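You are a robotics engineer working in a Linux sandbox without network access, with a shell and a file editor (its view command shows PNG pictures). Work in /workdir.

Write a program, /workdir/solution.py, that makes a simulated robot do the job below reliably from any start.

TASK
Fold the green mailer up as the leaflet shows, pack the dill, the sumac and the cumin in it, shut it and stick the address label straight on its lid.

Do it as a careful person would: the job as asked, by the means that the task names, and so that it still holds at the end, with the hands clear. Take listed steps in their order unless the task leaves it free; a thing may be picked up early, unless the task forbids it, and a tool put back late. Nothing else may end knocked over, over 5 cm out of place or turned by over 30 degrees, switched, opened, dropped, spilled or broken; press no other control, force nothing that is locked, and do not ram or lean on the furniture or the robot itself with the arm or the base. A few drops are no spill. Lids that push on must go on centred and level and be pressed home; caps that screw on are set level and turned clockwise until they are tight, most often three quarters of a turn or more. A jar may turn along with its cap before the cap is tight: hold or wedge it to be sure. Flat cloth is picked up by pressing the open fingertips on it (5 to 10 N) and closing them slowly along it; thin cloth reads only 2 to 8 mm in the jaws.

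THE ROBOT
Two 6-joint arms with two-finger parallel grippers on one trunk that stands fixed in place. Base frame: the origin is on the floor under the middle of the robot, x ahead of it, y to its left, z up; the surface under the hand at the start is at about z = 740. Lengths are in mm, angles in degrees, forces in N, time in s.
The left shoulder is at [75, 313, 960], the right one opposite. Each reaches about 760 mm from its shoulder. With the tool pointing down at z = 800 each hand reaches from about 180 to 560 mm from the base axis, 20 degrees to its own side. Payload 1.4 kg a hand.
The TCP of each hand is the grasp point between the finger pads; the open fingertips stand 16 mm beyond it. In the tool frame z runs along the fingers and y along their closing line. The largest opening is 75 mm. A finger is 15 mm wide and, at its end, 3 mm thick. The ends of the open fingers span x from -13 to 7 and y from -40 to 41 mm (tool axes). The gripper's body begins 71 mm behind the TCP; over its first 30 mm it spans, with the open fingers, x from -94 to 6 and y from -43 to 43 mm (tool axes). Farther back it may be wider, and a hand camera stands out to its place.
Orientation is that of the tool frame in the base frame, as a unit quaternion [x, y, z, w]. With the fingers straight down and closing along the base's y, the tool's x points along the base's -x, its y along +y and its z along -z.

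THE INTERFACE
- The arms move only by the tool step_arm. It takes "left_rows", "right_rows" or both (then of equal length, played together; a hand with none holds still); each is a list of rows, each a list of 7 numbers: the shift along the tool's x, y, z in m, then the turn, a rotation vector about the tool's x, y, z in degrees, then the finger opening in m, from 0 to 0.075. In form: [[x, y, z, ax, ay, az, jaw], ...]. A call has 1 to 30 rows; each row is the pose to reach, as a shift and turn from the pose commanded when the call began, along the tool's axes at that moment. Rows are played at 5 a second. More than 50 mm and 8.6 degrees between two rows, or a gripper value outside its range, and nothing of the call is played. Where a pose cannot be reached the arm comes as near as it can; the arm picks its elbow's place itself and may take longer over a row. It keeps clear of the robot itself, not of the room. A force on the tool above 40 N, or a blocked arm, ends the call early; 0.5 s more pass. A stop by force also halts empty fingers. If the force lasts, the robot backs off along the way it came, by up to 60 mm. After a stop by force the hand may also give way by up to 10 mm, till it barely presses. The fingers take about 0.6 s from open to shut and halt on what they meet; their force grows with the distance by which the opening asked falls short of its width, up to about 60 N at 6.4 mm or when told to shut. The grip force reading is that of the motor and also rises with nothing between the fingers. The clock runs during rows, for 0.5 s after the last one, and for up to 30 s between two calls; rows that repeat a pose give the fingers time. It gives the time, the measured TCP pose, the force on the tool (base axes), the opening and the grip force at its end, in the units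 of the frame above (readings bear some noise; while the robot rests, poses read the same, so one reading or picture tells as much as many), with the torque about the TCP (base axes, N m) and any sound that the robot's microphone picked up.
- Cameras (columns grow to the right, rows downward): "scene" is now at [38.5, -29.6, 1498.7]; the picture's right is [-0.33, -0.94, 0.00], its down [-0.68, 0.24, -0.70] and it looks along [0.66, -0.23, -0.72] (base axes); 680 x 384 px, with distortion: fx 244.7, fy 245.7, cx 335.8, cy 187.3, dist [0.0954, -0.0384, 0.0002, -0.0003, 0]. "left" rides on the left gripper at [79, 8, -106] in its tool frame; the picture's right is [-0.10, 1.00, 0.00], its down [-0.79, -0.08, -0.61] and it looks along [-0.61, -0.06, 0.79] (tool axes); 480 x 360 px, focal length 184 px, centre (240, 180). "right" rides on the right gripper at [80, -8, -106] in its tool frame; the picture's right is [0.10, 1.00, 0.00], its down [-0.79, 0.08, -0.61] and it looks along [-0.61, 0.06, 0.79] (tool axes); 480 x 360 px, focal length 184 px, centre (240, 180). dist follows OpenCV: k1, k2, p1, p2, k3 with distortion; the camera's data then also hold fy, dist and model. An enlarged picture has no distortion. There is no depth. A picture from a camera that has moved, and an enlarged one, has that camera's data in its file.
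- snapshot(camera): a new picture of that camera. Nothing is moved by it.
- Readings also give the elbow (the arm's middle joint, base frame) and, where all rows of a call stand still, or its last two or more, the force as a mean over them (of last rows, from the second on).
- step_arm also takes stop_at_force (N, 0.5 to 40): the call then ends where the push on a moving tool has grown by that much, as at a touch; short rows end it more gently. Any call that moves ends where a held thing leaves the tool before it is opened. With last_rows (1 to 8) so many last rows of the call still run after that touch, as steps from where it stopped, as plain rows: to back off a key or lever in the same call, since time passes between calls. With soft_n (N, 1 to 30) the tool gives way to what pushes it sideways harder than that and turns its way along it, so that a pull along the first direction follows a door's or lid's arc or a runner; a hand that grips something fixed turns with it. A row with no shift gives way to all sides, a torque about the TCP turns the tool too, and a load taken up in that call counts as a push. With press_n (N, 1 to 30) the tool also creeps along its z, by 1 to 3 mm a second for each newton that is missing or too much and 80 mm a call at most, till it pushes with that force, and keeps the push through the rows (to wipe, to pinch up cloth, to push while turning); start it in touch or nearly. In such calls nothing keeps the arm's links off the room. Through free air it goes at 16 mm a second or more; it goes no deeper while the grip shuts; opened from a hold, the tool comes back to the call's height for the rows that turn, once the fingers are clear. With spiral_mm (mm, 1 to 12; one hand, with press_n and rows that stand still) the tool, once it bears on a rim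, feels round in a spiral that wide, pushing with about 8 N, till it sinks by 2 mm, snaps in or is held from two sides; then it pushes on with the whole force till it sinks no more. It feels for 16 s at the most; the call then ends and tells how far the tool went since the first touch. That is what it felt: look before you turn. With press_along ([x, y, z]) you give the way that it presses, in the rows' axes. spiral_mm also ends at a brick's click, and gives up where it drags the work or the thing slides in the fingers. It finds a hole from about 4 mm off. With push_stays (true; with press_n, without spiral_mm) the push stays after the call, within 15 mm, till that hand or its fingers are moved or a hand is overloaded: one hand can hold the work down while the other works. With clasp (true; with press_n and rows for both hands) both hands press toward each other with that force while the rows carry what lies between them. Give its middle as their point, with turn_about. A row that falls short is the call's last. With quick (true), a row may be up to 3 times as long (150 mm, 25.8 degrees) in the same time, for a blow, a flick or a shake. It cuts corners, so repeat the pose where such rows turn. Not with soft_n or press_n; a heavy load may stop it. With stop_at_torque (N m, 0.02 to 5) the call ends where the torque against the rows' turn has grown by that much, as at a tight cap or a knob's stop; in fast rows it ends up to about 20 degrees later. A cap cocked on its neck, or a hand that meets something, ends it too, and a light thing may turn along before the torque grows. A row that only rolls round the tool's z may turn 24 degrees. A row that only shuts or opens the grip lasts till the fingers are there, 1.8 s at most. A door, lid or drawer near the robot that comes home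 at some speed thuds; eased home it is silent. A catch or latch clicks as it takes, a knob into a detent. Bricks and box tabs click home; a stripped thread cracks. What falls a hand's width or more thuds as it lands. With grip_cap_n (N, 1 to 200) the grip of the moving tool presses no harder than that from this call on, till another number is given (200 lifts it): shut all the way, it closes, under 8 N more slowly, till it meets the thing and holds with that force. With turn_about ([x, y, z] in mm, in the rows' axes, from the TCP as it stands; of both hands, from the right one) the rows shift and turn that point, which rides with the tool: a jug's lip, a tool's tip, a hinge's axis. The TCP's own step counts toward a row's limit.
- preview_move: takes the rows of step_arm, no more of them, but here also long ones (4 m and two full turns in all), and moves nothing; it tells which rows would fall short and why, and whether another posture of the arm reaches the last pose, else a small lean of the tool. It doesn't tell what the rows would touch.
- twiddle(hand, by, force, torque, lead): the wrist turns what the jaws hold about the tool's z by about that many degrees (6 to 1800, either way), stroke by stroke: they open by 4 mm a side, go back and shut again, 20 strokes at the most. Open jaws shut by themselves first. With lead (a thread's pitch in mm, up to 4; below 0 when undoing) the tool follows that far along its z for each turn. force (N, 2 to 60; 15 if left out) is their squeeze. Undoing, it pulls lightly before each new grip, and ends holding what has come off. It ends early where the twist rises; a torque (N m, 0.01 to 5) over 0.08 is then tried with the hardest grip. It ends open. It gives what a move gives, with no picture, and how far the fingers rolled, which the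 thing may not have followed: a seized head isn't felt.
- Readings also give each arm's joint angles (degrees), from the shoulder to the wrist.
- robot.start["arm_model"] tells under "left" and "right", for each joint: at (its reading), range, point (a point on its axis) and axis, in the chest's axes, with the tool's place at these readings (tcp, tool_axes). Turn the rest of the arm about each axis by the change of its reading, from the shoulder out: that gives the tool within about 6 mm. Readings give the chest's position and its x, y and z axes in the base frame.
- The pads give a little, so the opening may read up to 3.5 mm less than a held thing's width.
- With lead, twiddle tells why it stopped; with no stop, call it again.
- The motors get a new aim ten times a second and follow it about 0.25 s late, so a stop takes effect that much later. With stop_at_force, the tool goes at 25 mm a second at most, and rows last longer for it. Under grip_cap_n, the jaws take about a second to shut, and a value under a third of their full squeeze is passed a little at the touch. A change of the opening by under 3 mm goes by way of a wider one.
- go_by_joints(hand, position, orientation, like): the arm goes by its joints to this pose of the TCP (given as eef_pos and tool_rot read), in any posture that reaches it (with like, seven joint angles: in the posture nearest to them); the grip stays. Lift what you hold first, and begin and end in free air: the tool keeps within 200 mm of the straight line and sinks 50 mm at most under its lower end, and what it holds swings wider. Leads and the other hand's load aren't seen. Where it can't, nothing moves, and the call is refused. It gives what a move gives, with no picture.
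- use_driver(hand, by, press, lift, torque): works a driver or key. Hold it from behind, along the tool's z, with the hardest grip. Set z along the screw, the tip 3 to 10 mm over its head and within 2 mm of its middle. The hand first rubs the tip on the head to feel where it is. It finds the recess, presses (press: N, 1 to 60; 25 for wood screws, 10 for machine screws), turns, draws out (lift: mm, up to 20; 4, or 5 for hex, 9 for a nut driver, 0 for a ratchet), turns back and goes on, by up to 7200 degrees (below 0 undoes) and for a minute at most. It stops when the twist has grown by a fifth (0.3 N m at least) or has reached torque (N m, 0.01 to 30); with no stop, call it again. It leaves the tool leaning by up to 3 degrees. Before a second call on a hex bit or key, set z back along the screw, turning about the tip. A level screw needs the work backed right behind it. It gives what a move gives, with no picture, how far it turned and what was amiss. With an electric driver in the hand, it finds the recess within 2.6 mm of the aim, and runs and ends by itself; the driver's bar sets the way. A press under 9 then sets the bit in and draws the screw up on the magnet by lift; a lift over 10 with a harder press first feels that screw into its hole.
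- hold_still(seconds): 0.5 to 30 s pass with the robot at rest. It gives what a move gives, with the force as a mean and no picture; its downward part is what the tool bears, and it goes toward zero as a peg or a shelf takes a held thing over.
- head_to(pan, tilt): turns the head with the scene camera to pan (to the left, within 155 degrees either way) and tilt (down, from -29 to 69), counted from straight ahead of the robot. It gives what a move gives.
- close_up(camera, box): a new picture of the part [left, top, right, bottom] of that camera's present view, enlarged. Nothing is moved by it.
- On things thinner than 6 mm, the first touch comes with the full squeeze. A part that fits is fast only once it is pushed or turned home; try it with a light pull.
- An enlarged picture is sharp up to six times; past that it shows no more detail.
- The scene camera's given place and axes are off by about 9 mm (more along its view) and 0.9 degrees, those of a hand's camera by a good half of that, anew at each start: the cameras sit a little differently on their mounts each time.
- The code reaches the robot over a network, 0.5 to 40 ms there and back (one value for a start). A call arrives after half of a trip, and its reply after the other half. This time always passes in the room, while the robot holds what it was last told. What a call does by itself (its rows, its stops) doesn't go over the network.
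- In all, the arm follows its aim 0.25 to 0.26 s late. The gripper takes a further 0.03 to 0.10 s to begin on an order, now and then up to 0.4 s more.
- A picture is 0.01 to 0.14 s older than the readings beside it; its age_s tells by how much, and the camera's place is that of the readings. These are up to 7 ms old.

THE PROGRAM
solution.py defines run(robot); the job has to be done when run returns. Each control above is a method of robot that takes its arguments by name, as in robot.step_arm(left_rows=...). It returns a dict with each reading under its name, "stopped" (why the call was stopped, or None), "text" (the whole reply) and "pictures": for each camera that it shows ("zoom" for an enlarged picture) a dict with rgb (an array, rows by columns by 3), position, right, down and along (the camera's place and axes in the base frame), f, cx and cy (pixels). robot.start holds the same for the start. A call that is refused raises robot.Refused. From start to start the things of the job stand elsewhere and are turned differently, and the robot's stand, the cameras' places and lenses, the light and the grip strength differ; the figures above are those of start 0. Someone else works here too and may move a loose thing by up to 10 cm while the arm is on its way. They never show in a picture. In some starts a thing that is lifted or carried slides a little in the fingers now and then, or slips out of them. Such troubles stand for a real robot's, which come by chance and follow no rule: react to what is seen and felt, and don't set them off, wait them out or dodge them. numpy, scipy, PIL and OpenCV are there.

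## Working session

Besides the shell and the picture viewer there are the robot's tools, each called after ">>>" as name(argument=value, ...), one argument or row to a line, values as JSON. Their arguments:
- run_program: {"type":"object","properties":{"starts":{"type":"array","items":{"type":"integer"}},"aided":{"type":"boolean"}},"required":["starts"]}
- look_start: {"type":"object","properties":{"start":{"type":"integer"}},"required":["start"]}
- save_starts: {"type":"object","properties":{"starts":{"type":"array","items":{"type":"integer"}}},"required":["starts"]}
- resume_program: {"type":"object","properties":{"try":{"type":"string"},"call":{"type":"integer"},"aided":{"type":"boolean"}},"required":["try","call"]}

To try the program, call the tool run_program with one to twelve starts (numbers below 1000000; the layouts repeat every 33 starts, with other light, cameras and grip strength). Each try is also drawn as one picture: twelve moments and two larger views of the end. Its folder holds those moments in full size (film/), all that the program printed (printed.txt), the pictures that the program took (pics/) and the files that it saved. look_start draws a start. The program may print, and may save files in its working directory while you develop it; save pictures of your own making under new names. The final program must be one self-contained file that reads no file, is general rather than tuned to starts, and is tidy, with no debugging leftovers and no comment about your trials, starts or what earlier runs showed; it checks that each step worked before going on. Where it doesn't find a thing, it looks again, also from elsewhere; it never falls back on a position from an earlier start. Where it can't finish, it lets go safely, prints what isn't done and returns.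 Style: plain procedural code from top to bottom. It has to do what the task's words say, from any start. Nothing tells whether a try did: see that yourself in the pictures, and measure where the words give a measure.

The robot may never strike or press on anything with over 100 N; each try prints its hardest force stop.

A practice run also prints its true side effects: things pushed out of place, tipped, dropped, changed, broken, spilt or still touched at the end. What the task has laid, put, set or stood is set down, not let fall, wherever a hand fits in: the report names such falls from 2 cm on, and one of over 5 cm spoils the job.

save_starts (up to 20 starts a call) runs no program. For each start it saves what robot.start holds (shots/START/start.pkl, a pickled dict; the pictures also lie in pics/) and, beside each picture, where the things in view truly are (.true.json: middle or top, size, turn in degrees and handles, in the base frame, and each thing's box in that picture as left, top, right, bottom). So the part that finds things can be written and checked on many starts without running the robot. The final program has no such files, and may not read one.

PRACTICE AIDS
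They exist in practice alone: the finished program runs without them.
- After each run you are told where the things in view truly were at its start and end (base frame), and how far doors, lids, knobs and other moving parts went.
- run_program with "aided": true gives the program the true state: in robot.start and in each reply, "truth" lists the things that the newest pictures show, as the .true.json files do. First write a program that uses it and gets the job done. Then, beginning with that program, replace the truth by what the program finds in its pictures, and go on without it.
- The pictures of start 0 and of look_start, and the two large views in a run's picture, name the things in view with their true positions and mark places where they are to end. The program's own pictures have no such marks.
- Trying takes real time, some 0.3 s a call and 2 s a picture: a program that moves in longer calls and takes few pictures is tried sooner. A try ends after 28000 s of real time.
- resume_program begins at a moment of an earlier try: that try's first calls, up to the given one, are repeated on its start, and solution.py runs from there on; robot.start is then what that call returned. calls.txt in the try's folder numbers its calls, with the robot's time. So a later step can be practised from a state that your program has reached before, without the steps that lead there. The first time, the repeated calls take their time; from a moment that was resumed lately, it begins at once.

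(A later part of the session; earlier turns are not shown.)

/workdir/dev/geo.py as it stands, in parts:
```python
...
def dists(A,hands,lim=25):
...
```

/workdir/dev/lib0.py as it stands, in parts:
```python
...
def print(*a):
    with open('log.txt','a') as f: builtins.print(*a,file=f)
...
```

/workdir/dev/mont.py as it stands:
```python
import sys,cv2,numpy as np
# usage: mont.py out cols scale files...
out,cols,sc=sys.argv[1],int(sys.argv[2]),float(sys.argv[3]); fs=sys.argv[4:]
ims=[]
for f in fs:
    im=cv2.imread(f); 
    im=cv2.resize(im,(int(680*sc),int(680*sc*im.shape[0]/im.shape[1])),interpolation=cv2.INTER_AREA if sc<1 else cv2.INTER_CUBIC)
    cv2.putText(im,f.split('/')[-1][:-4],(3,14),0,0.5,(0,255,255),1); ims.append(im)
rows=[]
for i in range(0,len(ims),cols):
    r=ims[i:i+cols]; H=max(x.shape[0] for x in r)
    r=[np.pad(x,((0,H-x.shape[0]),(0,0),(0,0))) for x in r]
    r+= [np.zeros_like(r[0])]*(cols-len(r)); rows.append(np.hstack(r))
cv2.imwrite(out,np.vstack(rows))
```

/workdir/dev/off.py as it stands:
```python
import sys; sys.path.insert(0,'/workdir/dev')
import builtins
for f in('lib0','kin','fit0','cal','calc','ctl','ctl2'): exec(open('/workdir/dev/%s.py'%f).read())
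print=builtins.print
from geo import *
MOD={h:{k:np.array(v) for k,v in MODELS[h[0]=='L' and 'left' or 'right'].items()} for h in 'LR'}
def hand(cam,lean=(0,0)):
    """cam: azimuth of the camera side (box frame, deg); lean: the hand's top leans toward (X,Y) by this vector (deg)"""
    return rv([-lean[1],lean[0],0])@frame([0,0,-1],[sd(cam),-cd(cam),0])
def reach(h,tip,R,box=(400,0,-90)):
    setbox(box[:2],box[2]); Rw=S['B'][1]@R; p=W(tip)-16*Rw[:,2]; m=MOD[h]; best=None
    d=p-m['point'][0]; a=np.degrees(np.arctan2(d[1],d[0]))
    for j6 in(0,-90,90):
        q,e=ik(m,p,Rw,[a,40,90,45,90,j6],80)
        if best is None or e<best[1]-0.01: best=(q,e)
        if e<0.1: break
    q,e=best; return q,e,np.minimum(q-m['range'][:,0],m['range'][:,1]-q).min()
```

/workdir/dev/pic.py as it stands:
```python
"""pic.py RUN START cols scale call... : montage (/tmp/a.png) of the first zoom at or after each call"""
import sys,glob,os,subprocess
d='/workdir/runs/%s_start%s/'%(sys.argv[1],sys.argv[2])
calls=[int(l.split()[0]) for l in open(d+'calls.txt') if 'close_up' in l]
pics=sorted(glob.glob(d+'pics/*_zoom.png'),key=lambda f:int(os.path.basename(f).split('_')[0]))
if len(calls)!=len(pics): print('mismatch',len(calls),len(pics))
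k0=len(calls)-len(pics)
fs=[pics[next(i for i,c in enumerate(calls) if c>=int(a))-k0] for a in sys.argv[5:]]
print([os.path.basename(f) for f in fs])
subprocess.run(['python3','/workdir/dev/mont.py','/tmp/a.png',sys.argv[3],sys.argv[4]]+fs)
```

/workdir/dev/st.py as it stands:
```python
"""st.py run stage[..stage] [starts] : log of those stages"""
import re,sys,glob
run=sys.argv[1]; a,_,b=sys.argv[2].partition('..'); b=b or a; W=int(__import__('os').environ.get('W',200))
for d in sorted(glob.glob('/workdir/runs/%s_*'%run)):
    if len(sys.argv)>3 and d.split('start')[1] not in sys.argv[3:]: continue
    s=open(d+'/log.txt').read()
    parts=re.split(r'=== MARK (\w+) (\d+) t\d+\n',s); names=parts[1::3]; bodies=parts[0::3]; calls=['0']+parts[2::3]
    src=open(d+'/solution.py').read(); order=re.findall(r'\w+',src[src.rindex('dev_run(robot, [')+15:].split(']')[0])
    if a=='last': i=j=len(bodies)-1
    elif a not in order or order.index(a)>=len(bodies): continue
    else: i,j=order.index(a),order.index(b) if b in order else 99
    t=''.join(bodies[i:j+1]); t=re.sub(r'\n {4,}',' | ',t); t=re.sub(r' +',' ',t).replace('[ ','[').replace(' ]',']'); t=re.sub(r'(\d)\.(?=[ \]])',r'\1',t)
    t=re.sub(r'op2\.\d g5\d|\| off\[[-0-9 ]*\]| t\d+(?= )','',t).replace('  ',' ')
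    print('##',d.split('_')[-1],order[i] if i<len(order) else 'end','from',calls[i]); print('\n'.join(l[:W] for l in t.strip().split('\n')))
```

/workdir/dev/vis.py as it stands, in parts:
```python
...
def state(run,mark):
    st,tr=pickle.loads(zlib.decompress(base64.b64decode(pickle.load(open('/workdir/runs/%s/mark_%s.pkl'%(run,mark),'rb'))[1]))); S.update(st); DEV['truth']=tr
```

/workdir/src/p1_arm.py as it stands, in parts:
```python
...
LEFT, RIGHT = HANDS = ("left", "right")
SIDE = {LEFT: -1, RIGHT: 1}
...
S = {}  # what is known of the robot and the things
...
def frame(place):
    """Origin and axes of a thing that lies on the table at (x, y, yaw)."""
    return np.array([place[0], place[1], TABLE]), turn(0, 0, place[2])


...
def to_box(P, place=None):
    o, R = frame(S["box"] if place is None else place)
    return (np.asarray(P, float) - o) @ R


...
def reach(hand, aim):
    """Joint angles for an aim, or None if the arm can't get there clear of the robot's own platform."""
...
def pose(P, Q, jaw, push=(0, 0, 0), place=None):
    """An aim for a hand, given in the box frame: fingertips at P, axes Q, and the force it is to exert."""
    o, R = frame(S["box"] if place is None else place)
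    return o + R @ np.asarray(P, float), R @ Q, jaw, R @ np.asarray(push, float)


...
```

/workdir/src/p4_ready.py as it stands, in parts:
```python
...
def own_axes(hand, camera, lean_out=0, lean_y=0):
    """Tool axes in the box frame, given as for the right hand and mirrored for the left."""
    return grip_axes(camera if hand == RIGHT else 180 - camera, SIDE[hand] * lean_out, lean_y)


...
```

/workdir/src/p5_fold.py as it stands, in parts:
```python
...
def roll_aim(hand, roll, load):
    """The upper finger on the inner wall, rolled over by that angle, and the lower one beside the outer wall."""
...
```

```bash
cd /workdir; for r in 062 063; do W=150 python3 dev/st.py $r left_side..right_side | grep -v "start33" | grep -E "^##|^#[0-9]+ (both|drawn|held|pinched|press|top|low)|click|TROUBLE" | awk '/^##/{print; next} {print}' | cut -c1-130 | sed -e 's/ TEXT.*click.*/ CLICK/' ; done > /tmp/sides.txt; wc /tmp/sides.txt; grep -E "^##|pinched|press |top |CLICK|TROUBLE" /tmp/sides.txt | head -120
```

```text
  244  3579 15729 /tmp/sides.txt
## start0 left_side from 245
TROUBLE #264 left_side the back crease stands at only 74 degrees | look#277 130/14 front:65/77
TROUBLE #299 left_side the back crease stands at only 80 degrees | look#307 175/28 front:71/61 back:73/81 | look#309 131/6 front:6
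TROUBLE #329 left_side the back crease stands at only 83 degrees
## start2 left_side from 201
TROUBLE #218 left_side the back crease stands at only 80 degrees
TROUBLE #252 left_side the back crease stands at only 82 degrees
TROUBLE #284 left_side the back crease stands at only 79 degrees
## start20 left_side from 202
TROUBLE #220 left_side the back crease stands at only 84 degrees
 #272 CLICK
#272 pinched L[-92 -14 8] e[-2 -2 -2] F[1 1 1] op10.0 g0 | lwt=81 liw=100 off[-2 0 0] 
#300 pinched R[92 -15 7] e[3 -3 -3] F[2 -2 0] op9.5 g2 | riw=101 rwt=80 off[2 -1 0] 
 #302 CLICK
#302 press R[92 -16 4] e[3 -4 -2] F[-1 0 12] op9.5 g3 | riw=99 rwt=82 off[2 -1 0] 
## start22 left_side from 202
TROUBLE #223 left_side the back crease stands at only 84 degrees
#278 pinched L[-92 -15 9] e[-2 -3 -1] F[-3 -2 1] op10.6 g5 | liw=109 lwt=70 off[-1 2 -2] 
#280 press L[-92 -15 6] e[-3 -3 0] F[-1 -1 13] op10.6 g6 | low=90 off[-1 2 -2] 
#282 press L[-92 -15 4] e[-3 -3 -1] F[-2 2 16] op10.6 g6 
#292 top L[-87 -20 48] e[-1 -8 -9] F[0 -1 3] r[-2 1 0] 
#301 pinched L[-91 -14 10] e[-2 -2 0] F[-5 -2 -1] op8.9 g22
#303 press L[-92 -14 8] e[-3 -2 2] F[-1 -1 14] op8.9 g22
#305 press L[-92 -15 7] e[-3 -3 2] F[-2 -3 23] op9.0 g23 | lwt=72
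#313 top L[-86 -20 48] e[0 -8 -9] F[0 0 2] r[-2 1 0] | liw=102 lwt=78 rbe=90 off[-2 1 -2] 
#322 pinched L[-92 -13 10] e[-2 -1 0] F[-3 -2 0] op10.4 g1 | lwt=79 off[-1 2 -2] 
 #324 CLICK
#324 press L[-92 -14 5] e[-3 -2 -1] F[-1 0 7] op10.4 g1 | liw=99 lwt=81 off[-1 2 -2] 
#353 pinched R[91 -16 8] e[2 -4 -2] F[3 -2 0] op9.4 g2 | rwt=76 riw=104
 #355 CLICK
#355 press R[91 -16 4] e[2 -4 -2] F[1 0 11] op9.7 g2 | rwt=81 riw=99
## start24 left_side from 193
TROUBLE #211 left_side the back crease stands at only 83 degrees
TROUBLE #245 left_side the back crease stands at only 84 degrees
#296 pinched L[-91 -14 9] e[-2 -2 -1] F[-2 -2 2] op13.1 g0 | lwt=76 liw=103 off[-3 0 1] 
 #304 CLICK
#305 top L[-85 -17 50] e[1 -5 -7] F[0 1 2] | lwt=80 liw=99 off[-3 0 1] 
#336 pinched R[92 -14 8] e[2 -2 -2] F[2 -2 -1] op8.7 g29 | rfe=89 rwt=80 riw=101 box[393 12 -89] off[2 -1 0] 
 #338 CLICK
#338 press R[94 -16 5] e[4 -4 -1] F[2 0 8] op12.6 g0 | rwt=81 riw=99 off[2 -1 0] 
## start27 left_side from 201
TROUBLE #219 left_side the back crease stands at only 83 degrees
TROUBLE #253 left_side the back crease stands at only 81 degrees
TROUBLE #284 left_side the back crease stands at only 83 degrees
TROUBLE #216 left_side a move was stopped (stopped in row 5 (right hand): the force on the tool passed its limit at 40 N (the read
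#274 pinched L[-92 -14 9] e[-3 -2 -1] F[-2 0 1] op10.5 g0 | lwt=80 liw=100 box[396 16 -86] off[-4 1 1] 
#276 press L[-93 -14 5] e[-3 -2 -1] F[-1 -1 7] op9.5 g4 | lwt=82 off[-4 1 1] 
#279 press L[-92 -15 4] e[-3 -3 -1] F[-2 -2 19] op9.4 g4 
#287 top L[-87 -21 48] e[-1 -9 -9] F[-1 -2 2] r[-3 1 0] | liw=97 off[-5 1 1] 
#296 pinched L[-92 -13 9] e[-3 -1 -1] F[-3 -3 3] op9.1 g10 | lwt=85 off[-3 0 1] 
#298 press L[-92 -14 7] e[-3 -2 1] F[-2 -2 14] op9.4 g10 
#300 press L[-92 -14 4] e[-3 -2 -1] F[-1 -1 18] op9.4 g11 | liw=96 off[-3 0 1] 
TROUBLE #302 left_side a move was stopped (None) | look#315 111/13 front:80/85 lid:6/-0
#345 pinched L[-81 -8 13] e[8 4 3] F[-5 -3 1] op10.8 g18 | rbe=94 box[380 9 -94] off[8 7 -3] z2 tilt1 z2 tilt1
#347 press L[-81 -9 10] e[8 3 4] F[-3 -3 14] op10.3 g17 | fw=87 off[8 7 -3] 
#349 press L[-81 -10 9] e[8 2 4] F[-4 -4 21] op10.3 g17 
#359 top L[-85 -14 55] e[1 -2 -2] F[1 -1 19] | rbe=92 lwt=95 liw=84 lwg=33 off[6 7 -3] 
#367 pinched L[-87 -9 11] e[2 3 1] F[-2 -1 1] op9.9 g37 | box[381 13 -94] off[4 8 -3] 
#369 press L[-86 -10 9] e[2 2 3] F[-3 -3 18] op9.6 g36 
#371 press L[-89 -11 7] e[0 1 2] F[0 -2 27] op9.5 g35 | rfe=90 off[4 8 -3] 
#379 top L[-83 -12 55] e[3 0 -2] F[0 1 17] | lwt=95 liw=85 lwg=35 off[4 8 -3] 
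#388 pinched L[-88 -8 10] e[1 4 0] F[1 1 2] op11.1 g8 | rbe=90 liw=87 off[2 9 -4] 
#390 press L[-88 -9 9] e[2 3 3] F[-2 -3 16] op11.1 g7 
#392 press L[-89 -9 7] e[1 3 2] F[-2 -5 20] op11.1 g9 
#400 top L[-84 -13 53] e[2 -1 -4] F[0 1 13] | lwt=95 liw=84 off[2 8 -3] 
TROUBLE #402 left_side the left side did not click
## start35 left_side from 197
#235 pinched L[-92 -15 8] e[-3 -3 -2] F[-2 -2 -3] op9.0 g20 | liw=110 lfe=90 lwt=70 box[376 95 -87] off[-3 -2 1] 
#237 press L[-92 -16 5] e[-3 -4 -1] F[-1 -3 12] op10.5 g5 
#239 press L[-92 -17 4] e[-3 -5 -1] F[-2 -3 23] op10.5 g5 
#248 top L[-87 -23 50] e[-1 -11 -7] F[1 1 1] r[-3 0 0] | liw=102 off[-4 -1 1] 
 #257 CLICK
#258 pinched L[-93 -13 10] e[-4 -1 0] F[-2 -3 1] op11.4 g6 
 #287 CLICK
#287 pinched R[92 -14 7] e[3 -2 -3] F[2 -1 9] op9.5 g6 | riw=100 rwt=81 box[395 111 -89]
## start36 left_side from 206
#240 pinched L[-92 -14 9] e[-3 -2 -1] F[-2 -2 1] op9.0 g19 | lfe=90 liw=110 lwt=71 off[-2 1 1] 
#242 press L[-93 -17 5] e[-4 -5 -1] F[-1 -3 13] op9.2 g0 | liw=102 lwt=79 box[379 103 -87] off[-3 1 1] 
 #244 CLICK
#244 press L[-92 -18 3] e[-3 -6 -2] F[-1 -1 19] op9.1 g3 
#275 pinched R[83 -1 11] e[-6 11 1] F[4 1 5] r[5 1 -3] op11.0 g15 | rwt=71 riw=109 box[401 131 -86] off[-6 7 4] 
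 #277 CLICK
#277 press R[84 -2 9] e[-5 10 3] F[6 -1 16] r[5 0 -2] op10.9 g14 | rwt=80 riw=100 off[-5 7 4] 
## start45 left_side from 199
#253 pinched L[-91 -13 9] e[-2 -1 -1] F[-2 -1 1] op9.3 g6 | liw=110 lwt=70 off[-2 -1 0] 
 #255 CLICK
#255 press L[-92 -13 7] e[-2 -1 1] F[-1 -3 12] op9.5 g7 | liw=100 lwt=80 off[-2 -1 0] 
#286 pinched R[90 -14 9] e[1 -2 -1] F[2 -1 0] r[2 2 -1] op9.5 g5 | rwt=72 riw=109 off[1 -2 -1] 
#288 press R[91 -14 6] e[2 -2 0] F[3 -2 8] r[2 2 -1] op9.7 g6 | rwt=79 riw=101 off[1 -2 -1] 
 #290 CLICK
#290 press R[91 -16 3] e[2 -4 -2] F[0 0 17] r[2 1 -1] op9.7 g6 
## start51 left_side from 197
#231 pinched L[-92 -14 9] e[-3 -2 -1] F[-2 0 0] op9.8 g2 | lwt=76 liw=105 off[-3 0 -1] 
 #233 CLICK
#233 press L[-93 -14 5] e[-4 -2 -1] F[-1 -2 9] op9.6 g2 | lwt=81 liw=99 off[-3 0 -1] 
#264 pinched R[86 -11 10] e[-4 1 0] F[4 1 6] r[2 0 -2] op10.6 g13 | riw=110 rwt=71 box[398 16 -87] off[-4 3 3] 
#266 press R[86 -11 9] e[-3 1 3] F[3 1 18] r[2 0 -2] op10.5 g12 
#268 press R[87 -12 8] e[-2 0 3] F[5 -2 25] r[2 -1 -2] op10.5 g13 | riw=102 rwt=78 off[-4 3 3] 
 #270 CLICK
## start53 left_side from 201
#235 pinched L[-91 -13 9] e[-1 -1 -1] F[-2 0 -1] op9.3 g4 | lwt=72 liw=108 off[-1 4 -1] 
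#237 press L[-91 -13 7] e[-2 -1 1] F[-1 0 10] op9.7 g4 | lwt=78 liw=102 off[-1 4 -1] 
 #239 CLICK
#239 press L[-91 -12 4] e[-2 0 -1] F[-1 1 12] op9.7 g4 | lwt=80 liw=100 box[394 11 -89] off[-2 4 -1] 
#269 pinched R[92 -16 8] e[3 -4 -2] F[2 -1 -1] op9.3 g5 | riw=109 rwt=72 off[2 0 1] 
 #271 CLICK
#271 press R[93 -16 6] e[4 -4 0] F[2 0 11] op9.7 g6 | riw=100 rwt=80 off[2 0 1] 
## start60 left_side from 193
#229 pinched L[-92 -14 8] e[-3 -2 -2] F[-2 -1 -1] op9.5 g3 | lfe=89 lwt=72 liw=108 off[-4 -1 0] 
 #231 CLICK
#231 press L[-93 -15 5] e[-4 -3 -1] F[-1 0 9] op9.5 g3 | lwt=82 liw=99 off[-4 -1 0] 
#263 pinched R[91 -12 8] e[2 0 -2] F[1 0 9] r[2 1 -1] op9.6 g8 | rwt=77 riw=103
 #265 CLICK
#265 press R[92 -12 4] e[3 0 -2] F[1 -1 15] r[2 1 0] op9.6 g9 | rwt=81 riw=100
```

```bash
cd /workdir; sed -n 268,283p runs/063_start33/calls.txt | cut -c1-200; grep -c -i click runs/063_start33/log.txt; cat runs/063_start33/printed.txt | cut -c1-200; grep -h "^{'" runs/063_start{35,53,60,51,36,45}/log.txt | awk 'NR%3==0' | cut -c1-420; grep -i "click" runs/063_start35/log.txt | head
```

```text
268 417.8 s close_up
269 424.1 s step_arm
270 424.2 s close_up
271 425.4 s step_arm
272 425.4 s close_up
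273 427.6 s step_arm
274 428.8 s step_arm
275 428.9 s close_up
276 429.8 s step_arm
277 429.8 s close_up
278 430.6 s step_arm
279 431.3 s step_arm
280 431.3 s close_up
281 433.1 s step_arm
282 433.1 s close_up
283 434.9 s step_arm
1
Trouble in left_side: a move was stopped (stopped in row 5 (right hand): the force on the tool passed its limit at 40 N (the readings are from after the stop); the commanded pose is now the measured o
Trouble in left_side: a move was stopped (None).
Trouble in left_side: the left side did not click.
Not done: rolling the left side in, rolling the right side in, packing the tins, bending the tuck flap, bending the right wing, bending the left wing, lowering the lid, shutting the lid, putting the l
{'riw': 96.8, 'rwt': 82.4, 'rfe': 89.4, 'row': 89.5, 'rbe': 89.4, 'liw': 98.8, 'lfe': 89.4, 'lwt': 80.3, 'low': 89.5, 'lbe': 89.4, 'fw': 88.3, 'bw': 91.5, 'lwg': 88.8, 'lid': 91.5, 'rwg': 88.8, 'tuck': 88.0}
{'riw': 97.1, 'rwt': 82.0, 'rfe': 89.3, 'row': 89.5, 'rbe': 89.4, 'fw': 85.5, 'rwg': 88.8, 'bw': 91.4, 'lid': 91.5, 'lfe': 89.4, 'low': 89.5, 'lwt': 81.7, 'lbe': 89.4, 'liw': 97.4, 'lwg': 88.8, 'tuck': 87.9}
{'rfe': 89.4, 'fw': 87.4, 'row': 89.5, 'rwt': 81.7, 'riw': 97.5, 'rbe': 89.4, 'lfe': 89.4, 'bw': 91.5, 'low': 89.5, 'lwt': 82.8, 'liw': 96.4, 'lbe': 89.4, 'lwg': 88.8, 'lid': 91.5, 'rwg': 88.8, 'tuck': 87.9}
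{'riw': 97.6, 'rwt': 81.6, 'row': 89.5, 'rbe': 89.4, 'rfe': 89.4, 'rwg': 88.8, 'fw': 88.8, 'lfe': 89.4, 'low': 89.5, 'lwt': 82.7, 'bw': 91.4, 'lbe': 89.4, 'liw': 96.4, 'lid': 91.5, 'lwg': 88.8, 'tuck': 88.0}
{'rfe': 89.4, 'fw': 88.9, 'row': 89.5, 'rwt': 82.0, 'riw': 97.1, 'rbe': 89.4, 'bw': 91.4, 'lfe': 89.4, 'low': 89.5, 'rwg': 88.8, 'liw': 97.3, 'lwt': 81.8, 'lbe': 89.4, 'lwg': 88.8, 'lid': 91.5, 'tuck': 88.0}
  #257 TEXT heard: click
  #287 TEXT heard: click
```

```bash
cd /workdir; python3 dev/pic.py 063 33 3 0.7 269 274 276 279 281 287 303 315 338
```

```text
['310_zoom.png', '315_zoom.png', '317_zoom.png', '320_zoom.png', '322_zoom.png', '328_zoom.png', '344_zoom.png', '357_zoom.png', '382_zoom.png']
```

View /tmp/a.png

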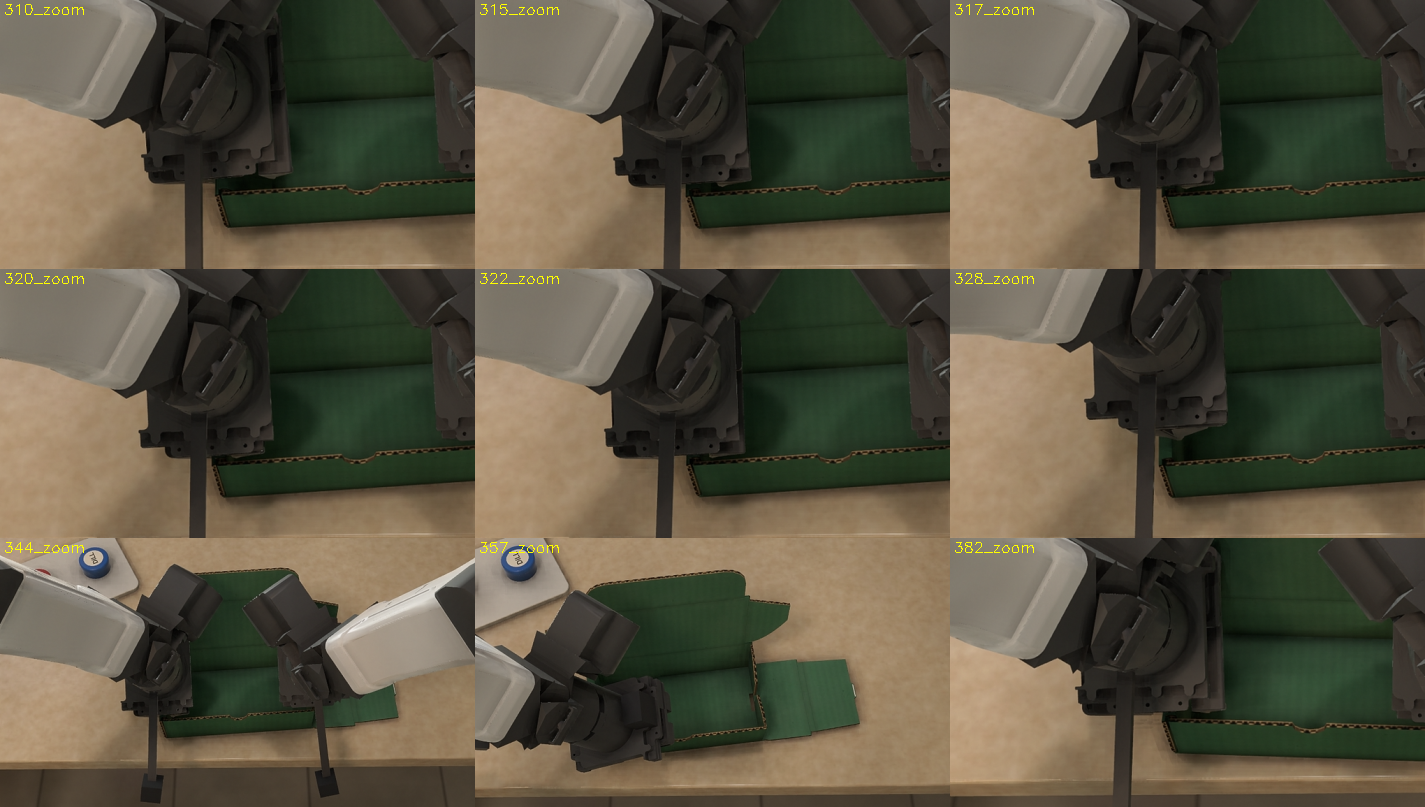

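```bash
cd /workdir; W=150 python3 dev/st.py 063 left_side 35 36 45 51 53 60 | grep -E "^##|^#[0-9]+ (one|both|drawn|held|rolled)|TROUBLE|look" | cut -c1-130; W=170 python3 dev/st.py 063 right_side 36 51 | grep -E "^##|^#[0-9]+ (up|rolled|low|changed)"
```

```text
## start35 left_side from 197
#204 one R[90 22 28] e[0 -1 0] F[-2 2 -1] op2.9 g9 | fw=89
#206 drawn R[91 18 17] e[1 -1 1] F[1 -2 6] op2.7 g5
#211 both R[91 4 12] e[1 -1 -1] F[1 -1 1] op2.7 g9 | rfe=88
#212 drawn R[90 2 5] e[0 -1 0] F[2 -1 8] op2.9 g6 | rfe=90 | look#214 131/17 back:84/71 back:84/71
#218 held R[90 3 6] e[1 0 0] F[3 -2 3] op1.9 g57 | bw=85
#230 rolled L[-77 -12 11] e[2 -1 0] F[-1 -2 1] op36.8 g0 R[89 2 5] e[-2 0 -1] F[3 -1 6] | liw=52 lwt=96 off[0 -2 1] 
#252 rolled L[-78 -14 9] e[0 -2 -1] F[-2 -2 1] op37.0 g0 R[87 3 6] e[-4 1 0] F[1 0 1] | liw=100 lwt=79 off[-2 -1 1] 
## start36 left_side from 206
look#209 145/5 lid:3/11
#212 one R[90 24 27] e[0 1 -1] F[2 -2 0] op2.9 g8 | fw=88
#214 drawn R[90 19 18] e[0 0 2] F[1 -2 6] op3.0 g8
#216 both R[89 6 13] e[-1 1 0] F[0 1 1] op2.6 g17 | rfe=91
#217 drawn R[90 3 5] e[1 0 0] F[0 -1 16] op3.0 g19 | look#219 114/19 back:84/70 lid:2/11 back:84/70 | look#223 169/20 lid:2/11
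#223 held R[91 5 7] e[1 2 1] F[5 -4 4] op2.7 g17 | bw=87
#235 rolled L[-78 -13 10] e[1 -1 0] F[-1 -1 3] op36.0 g0 R[89 4 6] e[2 2 0] F[4 -3 10] op3.0 g20 | low=90 liw=50 lwt=99
## start45 left_side from 199
look#202 160/9 lid:3/12
#207 one R[90 22 27] e[0 -1 -1] F[0 1 0] op2.8 g8 | fw=89
#209 drawn R[90 17 17] e[1 -2 1] F[1 -2 6] op2.9 g5
#213 both R[89 5 12] e[0 0 -1] F[1 -1 1] op2.7 g8
#214 drawn R[89 5 6] e[-1 2 1] F[1 0 7] op3.1 g5 | rbe=90 | look#216 117/29 back:82/70 lid:2/12 back:82/70
#221 both R[88 5 13] e[-1 0 0] F[-1 0 0] op3.0 g8 | rbe=90
#222 drawn R[88 4 7] e[-1 1 2] F[2 -1 7] op3.2 g5 | look#224 114/29 back:83/70 lid:2/12 back:83/70
#229 both R[89 6 13] e[-1 1 0] F[1 -1 -1] op3.0 g8 | rbe=91
#230 drawn R[89 4 9] e[-1 1 4] F[4 -3 11] op2.9 g8 | look#232 119/29 back:81/70 lid:2/12 back:81/70 | look#236 150/28 lid:2/12
#236 held R[89 5 9] e[0 2 3] F[-2 1 7] | bw=82
#242 under L[-187 -13 90] e[1 -1 2] F[-2 0 -2] R[96 -1 76] e[7 -4 0] F[6 -3 0] | low=16 liw=8 lwt=9 off[8 -6 0] z61 tilt4 z61 tilt
#248 rolled L[-78 -11 10] e[1 0 0] F[0 0 2] op39.8 g0 R[88 4 8] e[-2 2 2] F[4 -3 10] | liw=58 lwt=88
## start51 left_side from 197
#202 one R[87 25 29] e[-2 2 1] F[2 -1 1] op2.5 g8 | fw=89
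#204 drawn R[88 21 19] e[-2 2 3] F[1 -2 7] op3.0 g5
#208 both R[89 5 14] e[0 0 1] F[-2 2 -1] op2.8 g9 | rbe=89 rfe=89
#209 drawn R[90 2 5] e[0 -1 0] F[1 0 8] op2.8 g5 | look#211 128/1 back:86/71 back:86/71
#215 held R[90 2 6] e[1 -2 0] F[-1 2 1] | bw=87 off[0 -2 0] 
#227 rolled L[-83 -7 12] e[-5 5 1] F[-9 -1 4] r[1 0 4] op36.9 g6 R[89 1 6] e[0 -1 0] F[3 -1 8] | low=90 lwt=99 liw=59 box[394 -31 
## start53 left_side from 201
#207 one R[90 23 27] e[0 0 -1] F[2 -3 0] op2.9 g10 | fw=90
#209 drawn R[90 19 17] e[0 0 1] F[1 -2 7] op2.9 g6 | rbe=90
#211 both R[89 5 13] e[0 0 0] F[1 0 3] op2.2 g19
#212 drawn R[92 2 5] e[2 -1 0] F[1 -2 20] op2.9 g21 | look#214 123/10 back:86/73 back:86/73
#218 held R[91 4 6] e[2 1 0] F[1 -1 4] op2.6 g20 | bw=88
#230 rolled L[-82 -8 11] e[-3 4 0] F[-1 -2 2] r[0 0 3] op40.1 g0 R[90 4 5] e[3 0 -1] F[2 -3 11] op2.9 g23 | rbe=93 low=90 lwt=98 l
## start60 left_side from 193
#200 one R[90 25 29] e[1 2 1] F[-2 1 1] op2.7 g9 | fw=89
#202 drawn R[90 20 18] e[1 1 2] F[2 -3 7] op2.9 g5
#204 both R[89 5 13] e[0 0 0] F[-1 1 2] op2.7 g19 | rfe=92 rbe=92
#205 drawn R[91 2 5] e[1 -1 0] F[0 -1 18] op2.8 g20 | fw=90 | look#207 134/1 back:84/73 back:84/73
#211 held R[91 4 7] e[2 1 1] F[1 -4 6] op2.7 g18 | bw=86
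#223 rolled L[-76 -10 12] e[3 2 1] F[-1 -2 4] op36.9 g0 R[88 4 8] e[2 0 2] F[4 -3 7] op3.2 g21 | low=90 lwt=99 liw=49
## start36 right_side from 247
#256 changed L[-90 -3 14] e[-3 1 0] F[-1 0 1] op8.4 g43 R[133 -34 93] e[3 2 2] F[-3 2 -1] op29.9 g0 | rbe=89 lwt=81
#265 up L[-91 -4 13] e[-1 0 -1] F[-3 -5 12] op8.8 g43 R[108 -3 66] e[-4 6 10] F[2 -3 2] r[2 2 0] op56.4 g0 | row=89 rwt=6 riw=6 liw=98 box[394 125 -90]
#268 rolled L[-93 -4 13] e[-3 1 -1] F[-1 -3 10] op8.9 g43 R[83 1 18] e[4 12 8] F[8 -2 4] r[2 0 -3] op37.0 g3 | rwt=99 riw=58 lwt=82 box[398 128 -88] off[-3 4 2] 
#273 low R[79 0 10] e[-1 12 1] F[13 -3 10] r[5 0 -5] op37.2 g7 | riw=59 off[-4 5 3] 
## start51 right_side from 236
#245 changed L[-89 -4 15] e[-1 0 1] F[2 2 0] op8.5 g51 R[138 -39 91] e[4 -4 0] F[-1 3 -1] op29.9 g0 | low=90
#254 up L[-91 -4 14] e[0 0 0] F[-2 0 5] op8.6 g52 R[110 -12 57] e[-2 -2 1] F[2 0 2] op55.6 g0 | riw=4 rwt=6 row=90 box[394 13 -90] off[-1 -2 0] | lwt=83 off[-1 -2 0]
#257 rolled L[-92 -5 14] e[-1 -1 0] F[-5 -2 6] r[1 -1 2] op8.6 g52 R[82 -7 10] e[3 4 0] F[7 -2 6] r[1 0 -4] op37.5 g6 | riw=59 rwt=99 liw=98 off[-3 0 2] 
#262 low R[81 -10 10] e[1 1 0] F[5 3 1] r[2 0 -5] op37.8 g6 
```

```bash
cd /workdir; W=190 python3 dev/st.py 063 right_side 36; sed -n 1,60p dev/geo.py | cut -c1-220; grep -n "def dists" -A22 dev/mock.py dev/geo.py | cut -c1-220
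```

```text
## start36 right_side from 247
look#248 100/19 lid:3/11 | look#256 111/7 lid:3/11
#256 changed L[-90 -3 14] e[-3 1 0] F[-1 0 1] op8.4 g43 R[133 -34 93] e[3 2 2] F[-3 2 -1] op29.9 g0 | rbe=89 lwt=81
#260 lifted L[-91 -12 84] e[-4 -8 -3] F[0 -1 -2] op8.4 g43 R[228 -8 60] e[0 4 4] F[0 0 2] | box[386 128 -90] off[0 -9 0] z71 tilt2
#262 under L[-91 -14 80] e[-4 -9 -4] F[-1 -2 2] op8.4 g42 R[188 -8 90] e[1 4 2] F[2 1 -3] | row=15 rwt=9 riw=8 off[-2 -10 0] z64 tilt3 z64 tilt3 | look#265 157/3 lid:2/11
#265 up L[-91 -4 13] e[-1 0 -1] F[-3 -5 12] op8.8 g43 R[108 -3 66] e[-4 6 10] F[2 -3 2] r[2 2 0] op56.4 g0 | row=89 rwt=6 riw=6 liw=98 box[394 125 -90]
#268 rolled L[-93 -4 13] e[-3 1 -1] F[-1 -3 10] op8.9 g43 R[83 1 18] e[4 12 8] F[8 -2 4] r[2 0 -3] op37.0 g3 | rwt=99 riw=58 lwt=82 box[398 128 -88] off[-3 4 2] 
#273 low R[79 0 10] e[-1 12 1] F[13 -3 10] r[5 0 -5] op37.2 g7 | riw=59 off[-4 5 3] 
#275 pinched R[83 -1 11] e[-6 11 1] F[4 1 5] r[5 1 -3] op11.0 g15 | rwt=71 riw=109 box[401 131 -86] off[-6 7 4] 
 #277 TEXT heard: click
#277 press R[84 -2 9] e[-5 10 3] F[6 -1 16] r[5 0 -2] op10.9 g14 | rwt=80 riw=100 off[-5 7 4] 
#279 open R[85 -6 5] e[-4 6 -1] F[4 1 7] r[4 0 -2] op29.7 g0  | rfe=89 riw=98 bw=84 lid=-1 box[400 13 -90]
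{'rfe': 89.3, 'fw': 87.7, 'row': 89.5, 'rwt': 81.4, 'riw': 97.7, 'rbe': 89.3, 'bw': 83.6, 'lfe': 89.3, 'low': 89.5, 'rwg': 0.0, 'liw': 97.6, 'lwt': 81.5, 'lbe': 89.3, 'lwg': 0.0, 'lid': -1.0
"""offline geometry: hands, blank, distances, drawing (box frame)"""
import numpy as np, cv2
from scipy.spatial import ConvexHull
from scipy.spatial.transform import Rotation as Rot
def rv(x): return Rot.from_rotvec(np.radians(x)).as_matrix()
def boxv(x,y,z): return np.array([(a,b,c) for a in x for b in y for c in z],float)
def sect(secs,s): return np.array([(x,s*y,z) for z,x0,t in secs for x in(x0,5) for y in(0,t)],float)
def cyl(r,z0,z1,x=0): return np.array([(x+r*np.cos(a),r*np.sin(a),z) for a in np.arange(12)*np.pi/6 for z in(z0,z1)])
HP={}
for s,n in((1,'p'),(-1,'m')):
    HP['tip'+n]=sect([(16,-7,3),(-10,-30,6)],s); HP['fin'+n]=sect([(-10,-30,6),(-30,-48,13),(-65,-90,22),(-71,-90,22)],s)
HP['body']=boxv((-94,6),(-43,43),(-101,-71)); HP['motor']=cyl(30,-185,-101,-44)
HP['conn']=boxv((-98,-70),(-16,16),(-135,-101))
HP['cam']=boxv((-16,16),(-16,16),(-16,16))@rv([0,-38,0]).T+[88,0,-118]; HP['stalk']=boxv((-20,85),(-14,14),(-135,-119))
T=2.8
POLY={'base':[(-93,-46.5),(93,-46.5),(93,46.5),(-93,46.5)],'fw':[(-89.5,-98.5),(89.5,-98.5),(89.5,-46.5),(-89.5,-46.5)],
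 'bw':[(-89.5,99),(89.5,99),(89.5,46.5),(-89.5,46.5)],'lid':[(-81.7,99),(81.7,99),(81.7,188),(-81.7,188)],
 'tuck':[(s*x,y) for s in(1,-1) for x,y in((77,188),(77,213),(70.7,228.3),(56,234.5))]}
HINGE={'fw':('base',(0,-46.5),(-1,0,0)),'bw':('base',(0,46.5),(1,0,0)),'lid':('bw',(0,99),(1,0,0)),'tuck':('lid',(0,188),(1,0,0))}
for s,n in((1,'r'),(-1,'l')):
    for k,par,x,pl in(('fe','fw',89.5,[(89.5,-96.5),(106,-96),(131,-81),(131,-49),(89.5,-49)]),('be','bw',89.5,[(89.5,96.5),(106,96.5),(131,81),(131,49),(89.5,49)]),
        ('ow','base',93,[(93,-47.7),(145.7,-47.7),(145.7,47.7),(93,47.7)]),('wt',n+'ow',145.7,[(145.7,-43.5),(152.8,-43.2),(152.8,43.2),(145.7,43.5)]),
        ('iw',n+'wt',152.8,[(152.8,-43.2),(202.5,-40.5),(202.5,40.5),(152.8,43.2)]),('wg','lid',81.7,[(81.7,181),(125,166),(125,139),(112,119),(100,108),(81.7,101.5)])):
        POLY[n+k]=[(s*a,b) for a,b in pl]; HINGE[n+k]=(par,(s*x,0),(0,-s,0))
BP={k:np.array([(x,y,z) for x,y in v for z in(0,T)],float) for k,v in POLY.items()}
def panel_poses(A):
    out={'base':(np.zeros(3),np.eye(3))}
    for k,(par,(x,y),ax) in HINGE.items():
        p,R=out[par]; Q=rv(np.array(ax)*A.get(k,0)); o=np.array([x,y,T/2]); out[k]=(p+R@(o-Q@o),R@Q)
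    return out
def on(A,k,P):
    p,R=panel_poses(A)[k]; return p+R@np.array(P,float)
PARTS={**{'L'+k:v for k,v in HP.items()},**{'R'+k:v for k,v in HP.items()},**BP}
FACES={}
for k,v in PARTS.items():
    H=ConvexHull(v); f={}
    for s,e in zip(H.simplices,H.equations): f.setdefault(tuple(e.round(3)),set()).update(s)
    FACES[k]=[]
    for e,s in f.items():
        s=list(s); P=v[s]; c=P.mean(0); a=(P[0]-c)/np.linalg.norm(P[0]-c); b=np.cross(e[:3],a)
        FACES[k].append((np.array(e[:3]),P[np.argsort(np.arctan2((P-c)@b,(P-c)@a))]))
NRM={k:np.array([n for n,_ in f]) for k,f in FACES.items()}; EDG={}
for k,f in FACES.items():
    e=np.vstack([P-np.roll(P,1,0) for _,P in f]); e/=np.linalg.norm(e,axis=1)[:,None]; keep=[]
    for x in e:
        if all(abs(x@y)<0.995 for y in keep): keep.append(x)
    EDG[k]=np.array(keep)
def poses(A,hands):
    """hands: {'L':(tip,R,jaw)} tip = tool point (0,0,16) in the box frame"""
    out=dict(panel_poses(A)) if A is not None else {}
    for h,(t,R,j) in hands.items():
        p=np.array(t,float)-16*R[:,2]
        for k in HP: out[h+k]=(p+R[:,1]*j/2*({'p':1,'m':-1}[k[-1]] if k[:3] in('tip','fin') else 0),R)
    return out
def dists(A,hands,lim=25):
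    P=poses(A,hands)
    V={k:p+PARTS[k]@R.T for k,(p,R) in P.items()}; lo={k:v.min(0) for k,v in V.items()}; hi={k:v.max(0) for k,v in V.items()}; out=[]
    def d(a,b):
        if max((lo[a]-hi[b]).max(),(lo[b]-hi[a]).max())>lim: return
        c=np.cross((EDG[a]@P[a][1].T)[:,None],EDG[b]@P[b][1].T).reshape(-1,3); n=np.linalg.norm(c,axis=1); c=c[n>.02]/n[n>.02,None]
dev/geo.py:55:def dists(A,hands,lim=25):
dev/geo.py-56-    P=poses(A,hands)
dev/geo.py-57-    V={k:p+PARTS[k]@R.T for k,(p,R) in P.items()}; lo={k:v.min(0) for k,v in V.items()}; hi={k:v.max(0) for k,v in V.items()}; out=[]
dev/geo.py-58-    def d(a,b):
dev/geo.py-59-        if max((lo[a]-hi[b]).max(),(lo[b]-hi[a]).max())>lim: return
dev/geo.py-60-        c=np.cross((EDG[a]@P[a][1].T)[:,None],EDG[b]@P[b][1].T).reshape(-1,3); n=np.linalg.norm(c,axis=1); c=c[n>.02]/n[n>.02,None]
dev/geo.py-61-        w=(V[a][:,None]-V[b]).reshape(-1,3); w=w[(w*w).sum(1).argmin()]
dev/geo.py-62-        ax=np.vstack([NRM[a]@P[a][1].T,NRM[b]@P[b][1].T,c,w/(np.linalg.norm(w)+1e-9)+1e-9]); x,y=V[a]@ax.T,V[b]@ax.T
dev/geo.py-63-        g=np.maximum(x.min(0)-y.max(0),y.min(0)-x.max(0)).max()
dev/geo.py-64-        if g<lim: out.append((round(float(g),1),a,b))
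dev/geo.py-65-    for h in hands:
dev/geo.py-66-        for k in HP:
dev/geo.py-67-            if A is not None:
dev/geo.py-68-                for b in BP: d(h+k,b)
dev/geo.py-69-            z=(P[h+k][0]+PARTS[h+k]@P[h+k][1].T)[:,2].min()
dev/geo.py-70-            if z<lim: out.append((round(float(z),1),h+k,'table'))
dev/geo.py-71-    if len(hands)==2:
dev/geo.py-72-        for a in HP:
dev/geo.py-73-            for b in HP: d('L'+a,'R'+b)
dev/geo.py-74-    return sorted(out)
dev/geo.py-75-def brief(D,n=8):
dev/geo.py-76-    seen={}
dev/geo.py-77-    for x,a,b in D:
```

```bash
cd /workdir; python3 dev/pic.py 063 36 3 0.7 265 268 273 275 277 279; python3 dev/pic.py 063 51 3 0.7 227 229 254 257 262 264 >/dev/null; cp /tmp/a.png /tmp/b.png; python3 dev/pic.py 063 36 3 0.7 265 268 273; python3 -c "
from PIL import Image
a=Image.open('/tmp/a.png');b=Image.open('/tmp/b.png');c=Image.new('RGB',(a.width,a.height+b.height));c.paste(a,(0,0));c.paste(b,(0,a.height));c.save('/tmp/a.png')"
```

```text
['303_zoom.png', '308_zoom.png', '313_zoom.png', '315_zoom.png', '317_zoom.png', '319_zoom.png']
['303_zoom.png', '308_zoom.png', '313_zoom.png']
```

View /tmp/a.png

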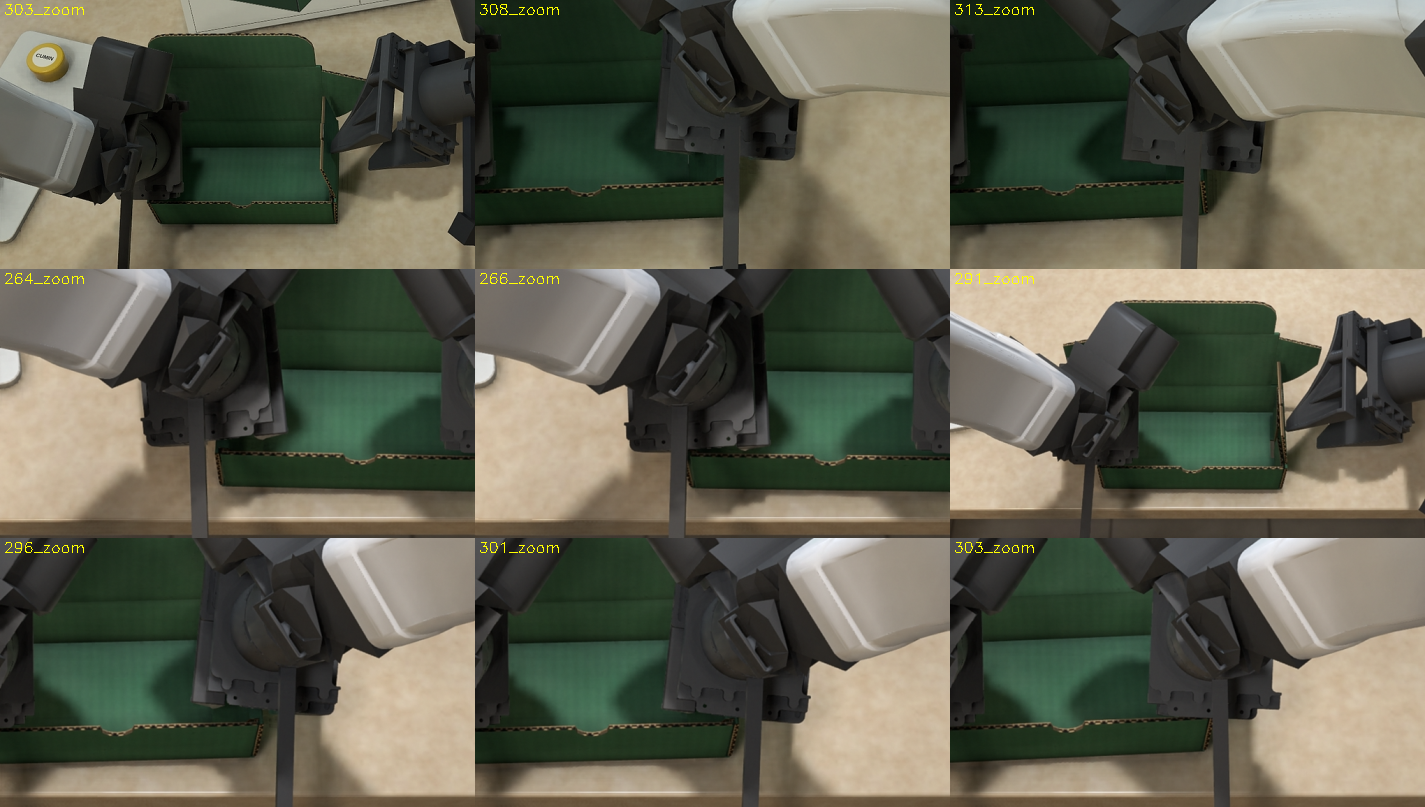

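```bash
cd /workdir; cat dev/vis.py | head -30; cat > /tmp/t1.py <<'E'
exec(open('/workdir/dev/vis.py').read())
import sys; sys.path.insert(0,'/workdir/dev'); import geo
state('063_start36','left_side')
def side_aim2(hand,P,lean,jaw,push=(0,0),LY=None):
    Q = own_axes(hand, -90, lean, -np.interp(lean, *LY))
    across = Q[:, 1] * np.sign(Q[0, 1]) * SIDE[hand]
    return pose([SIDE[hand] * P[0], -12, P[1]] + across * jaw / 2, Q, jaw, [SIDE[hand] * push[0], 0, push[1]])
for LY in (([0,37,50],[24,22,10]),([0,37,50],[30,26,10]),([0,25,37,50],[30,30,26,14])):
    side_aim=lambda h,P,l,j,push=(0,0): side_aim2(h,P,l,j,push,LY)
    globals()['side_aim']=side_aim
    print(LY)
    S['box']=np.array([395,20,-90.])
    for name,aim in [('roll%d'%r,roll_aim(RIGHT,r,0)) for r in range(60,151,15)]+[('low',side_aim(RIGHT,(62,11),5,36)),('pin',side_aim(RIGHT,(84.5,5),0,9))]:
        B=frame(S['box'])[1]
        D=geo.dists({'bw':90,'fw':89,'rfe':90,'rbe':90},{'R':(to_box(aim[0]),B.T@aim[1],aim[2])},25)
        print('  ',name,[d for d in D if d[2] in('rwg','lid','tuck','bw','fw')][:3])
    for h,places in((RIGHT,[(395,y) for y in(-30,20,70,130)]+[(440,-30),(440,60)]),(LEFT,[(380,y) for y in(-30,20,70,130)]+[(440,-30),(440,60)])):
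        out=[]
        for p in places:
            S['box']=np.array([*p,-90.])
            out.append(''.join('.' if reach(h,roll_aim(h,r,0)) is not None else 'X' for r in range(0,151,15)))
        print('  ',h,out)
E
python3 /tmp/t1.py
```

```text
exec(open('/workdir/dev/chk.py').read())
import json
from PIL import Image
def load(f):
    c={k:(np.array(v) if isinstance(v,list) else v) for k,v in json.load(open(f[:-4]+'.json')).items()}; c['rgb']=np.array(Image.open(f).convert('RGB')); return c
def state(run,mark):
    st,tr=pickle.loads(zlib.decompress(base64.b64decode(pickle.load(open('/workdir/runs/%s/mark_%s.pkl'%(run,mark),'rb'))[1]))); S.update(st); DEV['truth']=tr
([0, 37, 50], [24, 22, 10])
   roll60 [(5.6, 'Rfinp', 'rwg'), (12.3, 'Rfinp', 'lid'), (17.2, 'Rfinp', 'tuck')]
   roll75 [(7.1, 'Rfinp', 'rwg'), (9.8, 'Rfinp', 'lid'), (12.5, 'Rfinp', 'tuck')]
   roll90 [(9.7, 'Rfinp', 'rwg'), (11.3, 'Rfinp', 'lid'), (11.9, 'Rfinp', 'tuck')]
   roll105 [(5.2, 'Rfinp', 'tuck'), (6.6, 'Rfinp', 'lid'), (7.7, 'Rbody', 'tuck')]
   roll120 [(4.0, 'Rbody', 'lid'), (4.1, 'Rbody', 'tuck'), (5.0, 'Rfinp', 'lid')]
   roll135 [(3.7, 'Rfinm', 'rwg'), (4.2, 'Rbody', 'rwg'), (4.5, 'Rbody', 'lid')]
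   roll150 [(4.9, 'Rbody', 'rwg'), (5.6, 'Rbody', 'lid'), (6.0, 'Rfinm', 'rwg')]
   low [(5.2, 'Rbody', 'rwg'), (5.8, 'Rbody', 'lid'), (6.3, 'Rfinm', 'rwg')]
   pin [(6.4, 'Rfinm', 'fw'), (6.4, 'Rfinp', 'fw'), (6.6, 'Rbody', 'lid')]
   right ['...........', '...........', '...........', '...........', '...........', '...........']
   left ['...........', '...........', '...........', '...........', '...........', '...........']
([0, 37, 50], [30, 26, 10])
   roll60 [(7.4, 'Rfinp', 'rwg'), (13.5, 'Rfinp', 'lid'), (17.8, 'Rfinp', 'tuck')]
   roll75 [(11.3, 'Rfinp', 'rwg'), (14.1, 'Rfinp', 'lid'), (15.5, 'Rfinp', 'tuck')]
   roll90 [(16.7, 'Rfinp', 'rwg'), (17.9, 'Rfinp', 'tuck'), (18.6, 'Rfinp', 'lid')]
   roll105 [(13.3, 'Rbody', 'tuck'), (13.9, 'Rfinp', 'tuck'), (15.4, 'Rfinp', 'lid')]
   roll120 [(12.5, 'Rfinm', 'rwg'), (13.7, 'Rbody', 'lid'), (14.2, 'Rbody', 'tuck')]
   roll135 [(9.9, 'Rfinp', 'fw'), (13.4, 'Rfinm', 'rwg'), (15.4, 'Rbody', 'lid')]
   roll150 [(4.3, 'Rfinp', 'fw'), (13.3, 'Rfinm', 'fw'), (16.4, 'Rtipp', 'fw')]
   low [(3.7, 'Rfinp', 'fw'), (13.2, 'Rfinm', 'fw'), (16.4, 'Rtipp', 'fw')]
   pin [(0.2, 'Rfinp', 'fw'), (4.0, 'Rfinm', 'fw'), (16.2, 'Rtipm', 'fw')]
   right ['...........', '...........', '...........', '...........', '...........', '...........']
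   left ['...........', '...........', '...........', '...........', '...........', '...........']
([0, 25, 37, 50], [30, 30, 26, 14])
   roll60 [(11.5, 'Rfinp', 'rwg'), (16.4, 'Rfinp', 'lid'), (20.0, 'Rfinp', 'tuck')]
   roll75 [(13.5, 'Rfinp', 'rwg'), (16.4, 'Rfinp', 'lid'), (17.2, 'Rfinp', 'tuck')]
   roll90 [(16.7, 'Rfinp', 'rwg'), (17.9, 'Rfinp', 'tuck'), (18.6, 'Rfinp', 'lid')]
   roll105 [(17.2, 'Rbody', 'tuck'), (17.5, 'Rfinp', 'tuck'), (19.0, 'Rfinp', 'lid')]
   roll120 [(14.1, 'Rfinp', 'fw'), (16.0, 'Rfinm', 'rwg'), (16.4, 'Rtipp', 'fw')]
   roll135 [(8.7, 'Rfinp', 'fw'), (16.3, 'Rfinm', 'rwg'), (16.3, 'Rtipp', 'fw')]
   roll150 [(3.7, 'Rfinp', 'fw'), (13.1, 'Rfinm', 'fw'), (16.2, 'Rtipp', 'fw')]
   low [(3.2, 'Rfinp', 'fw'), (13.2, 'Rfinm', 'fw'), (16.2, 'Rtipp', 'fw')]
   pin [(0.2, 'Rfinp', 'fw'), (4.0, 'Rfinm', 'fw'), (16.2, 'Rtipm', 'fw')]
   right ['...........', '...........', '...........', '...........', '...........', '...........']
   left ['...........', '...........', '...........', '...........', '...........', '...........']
```

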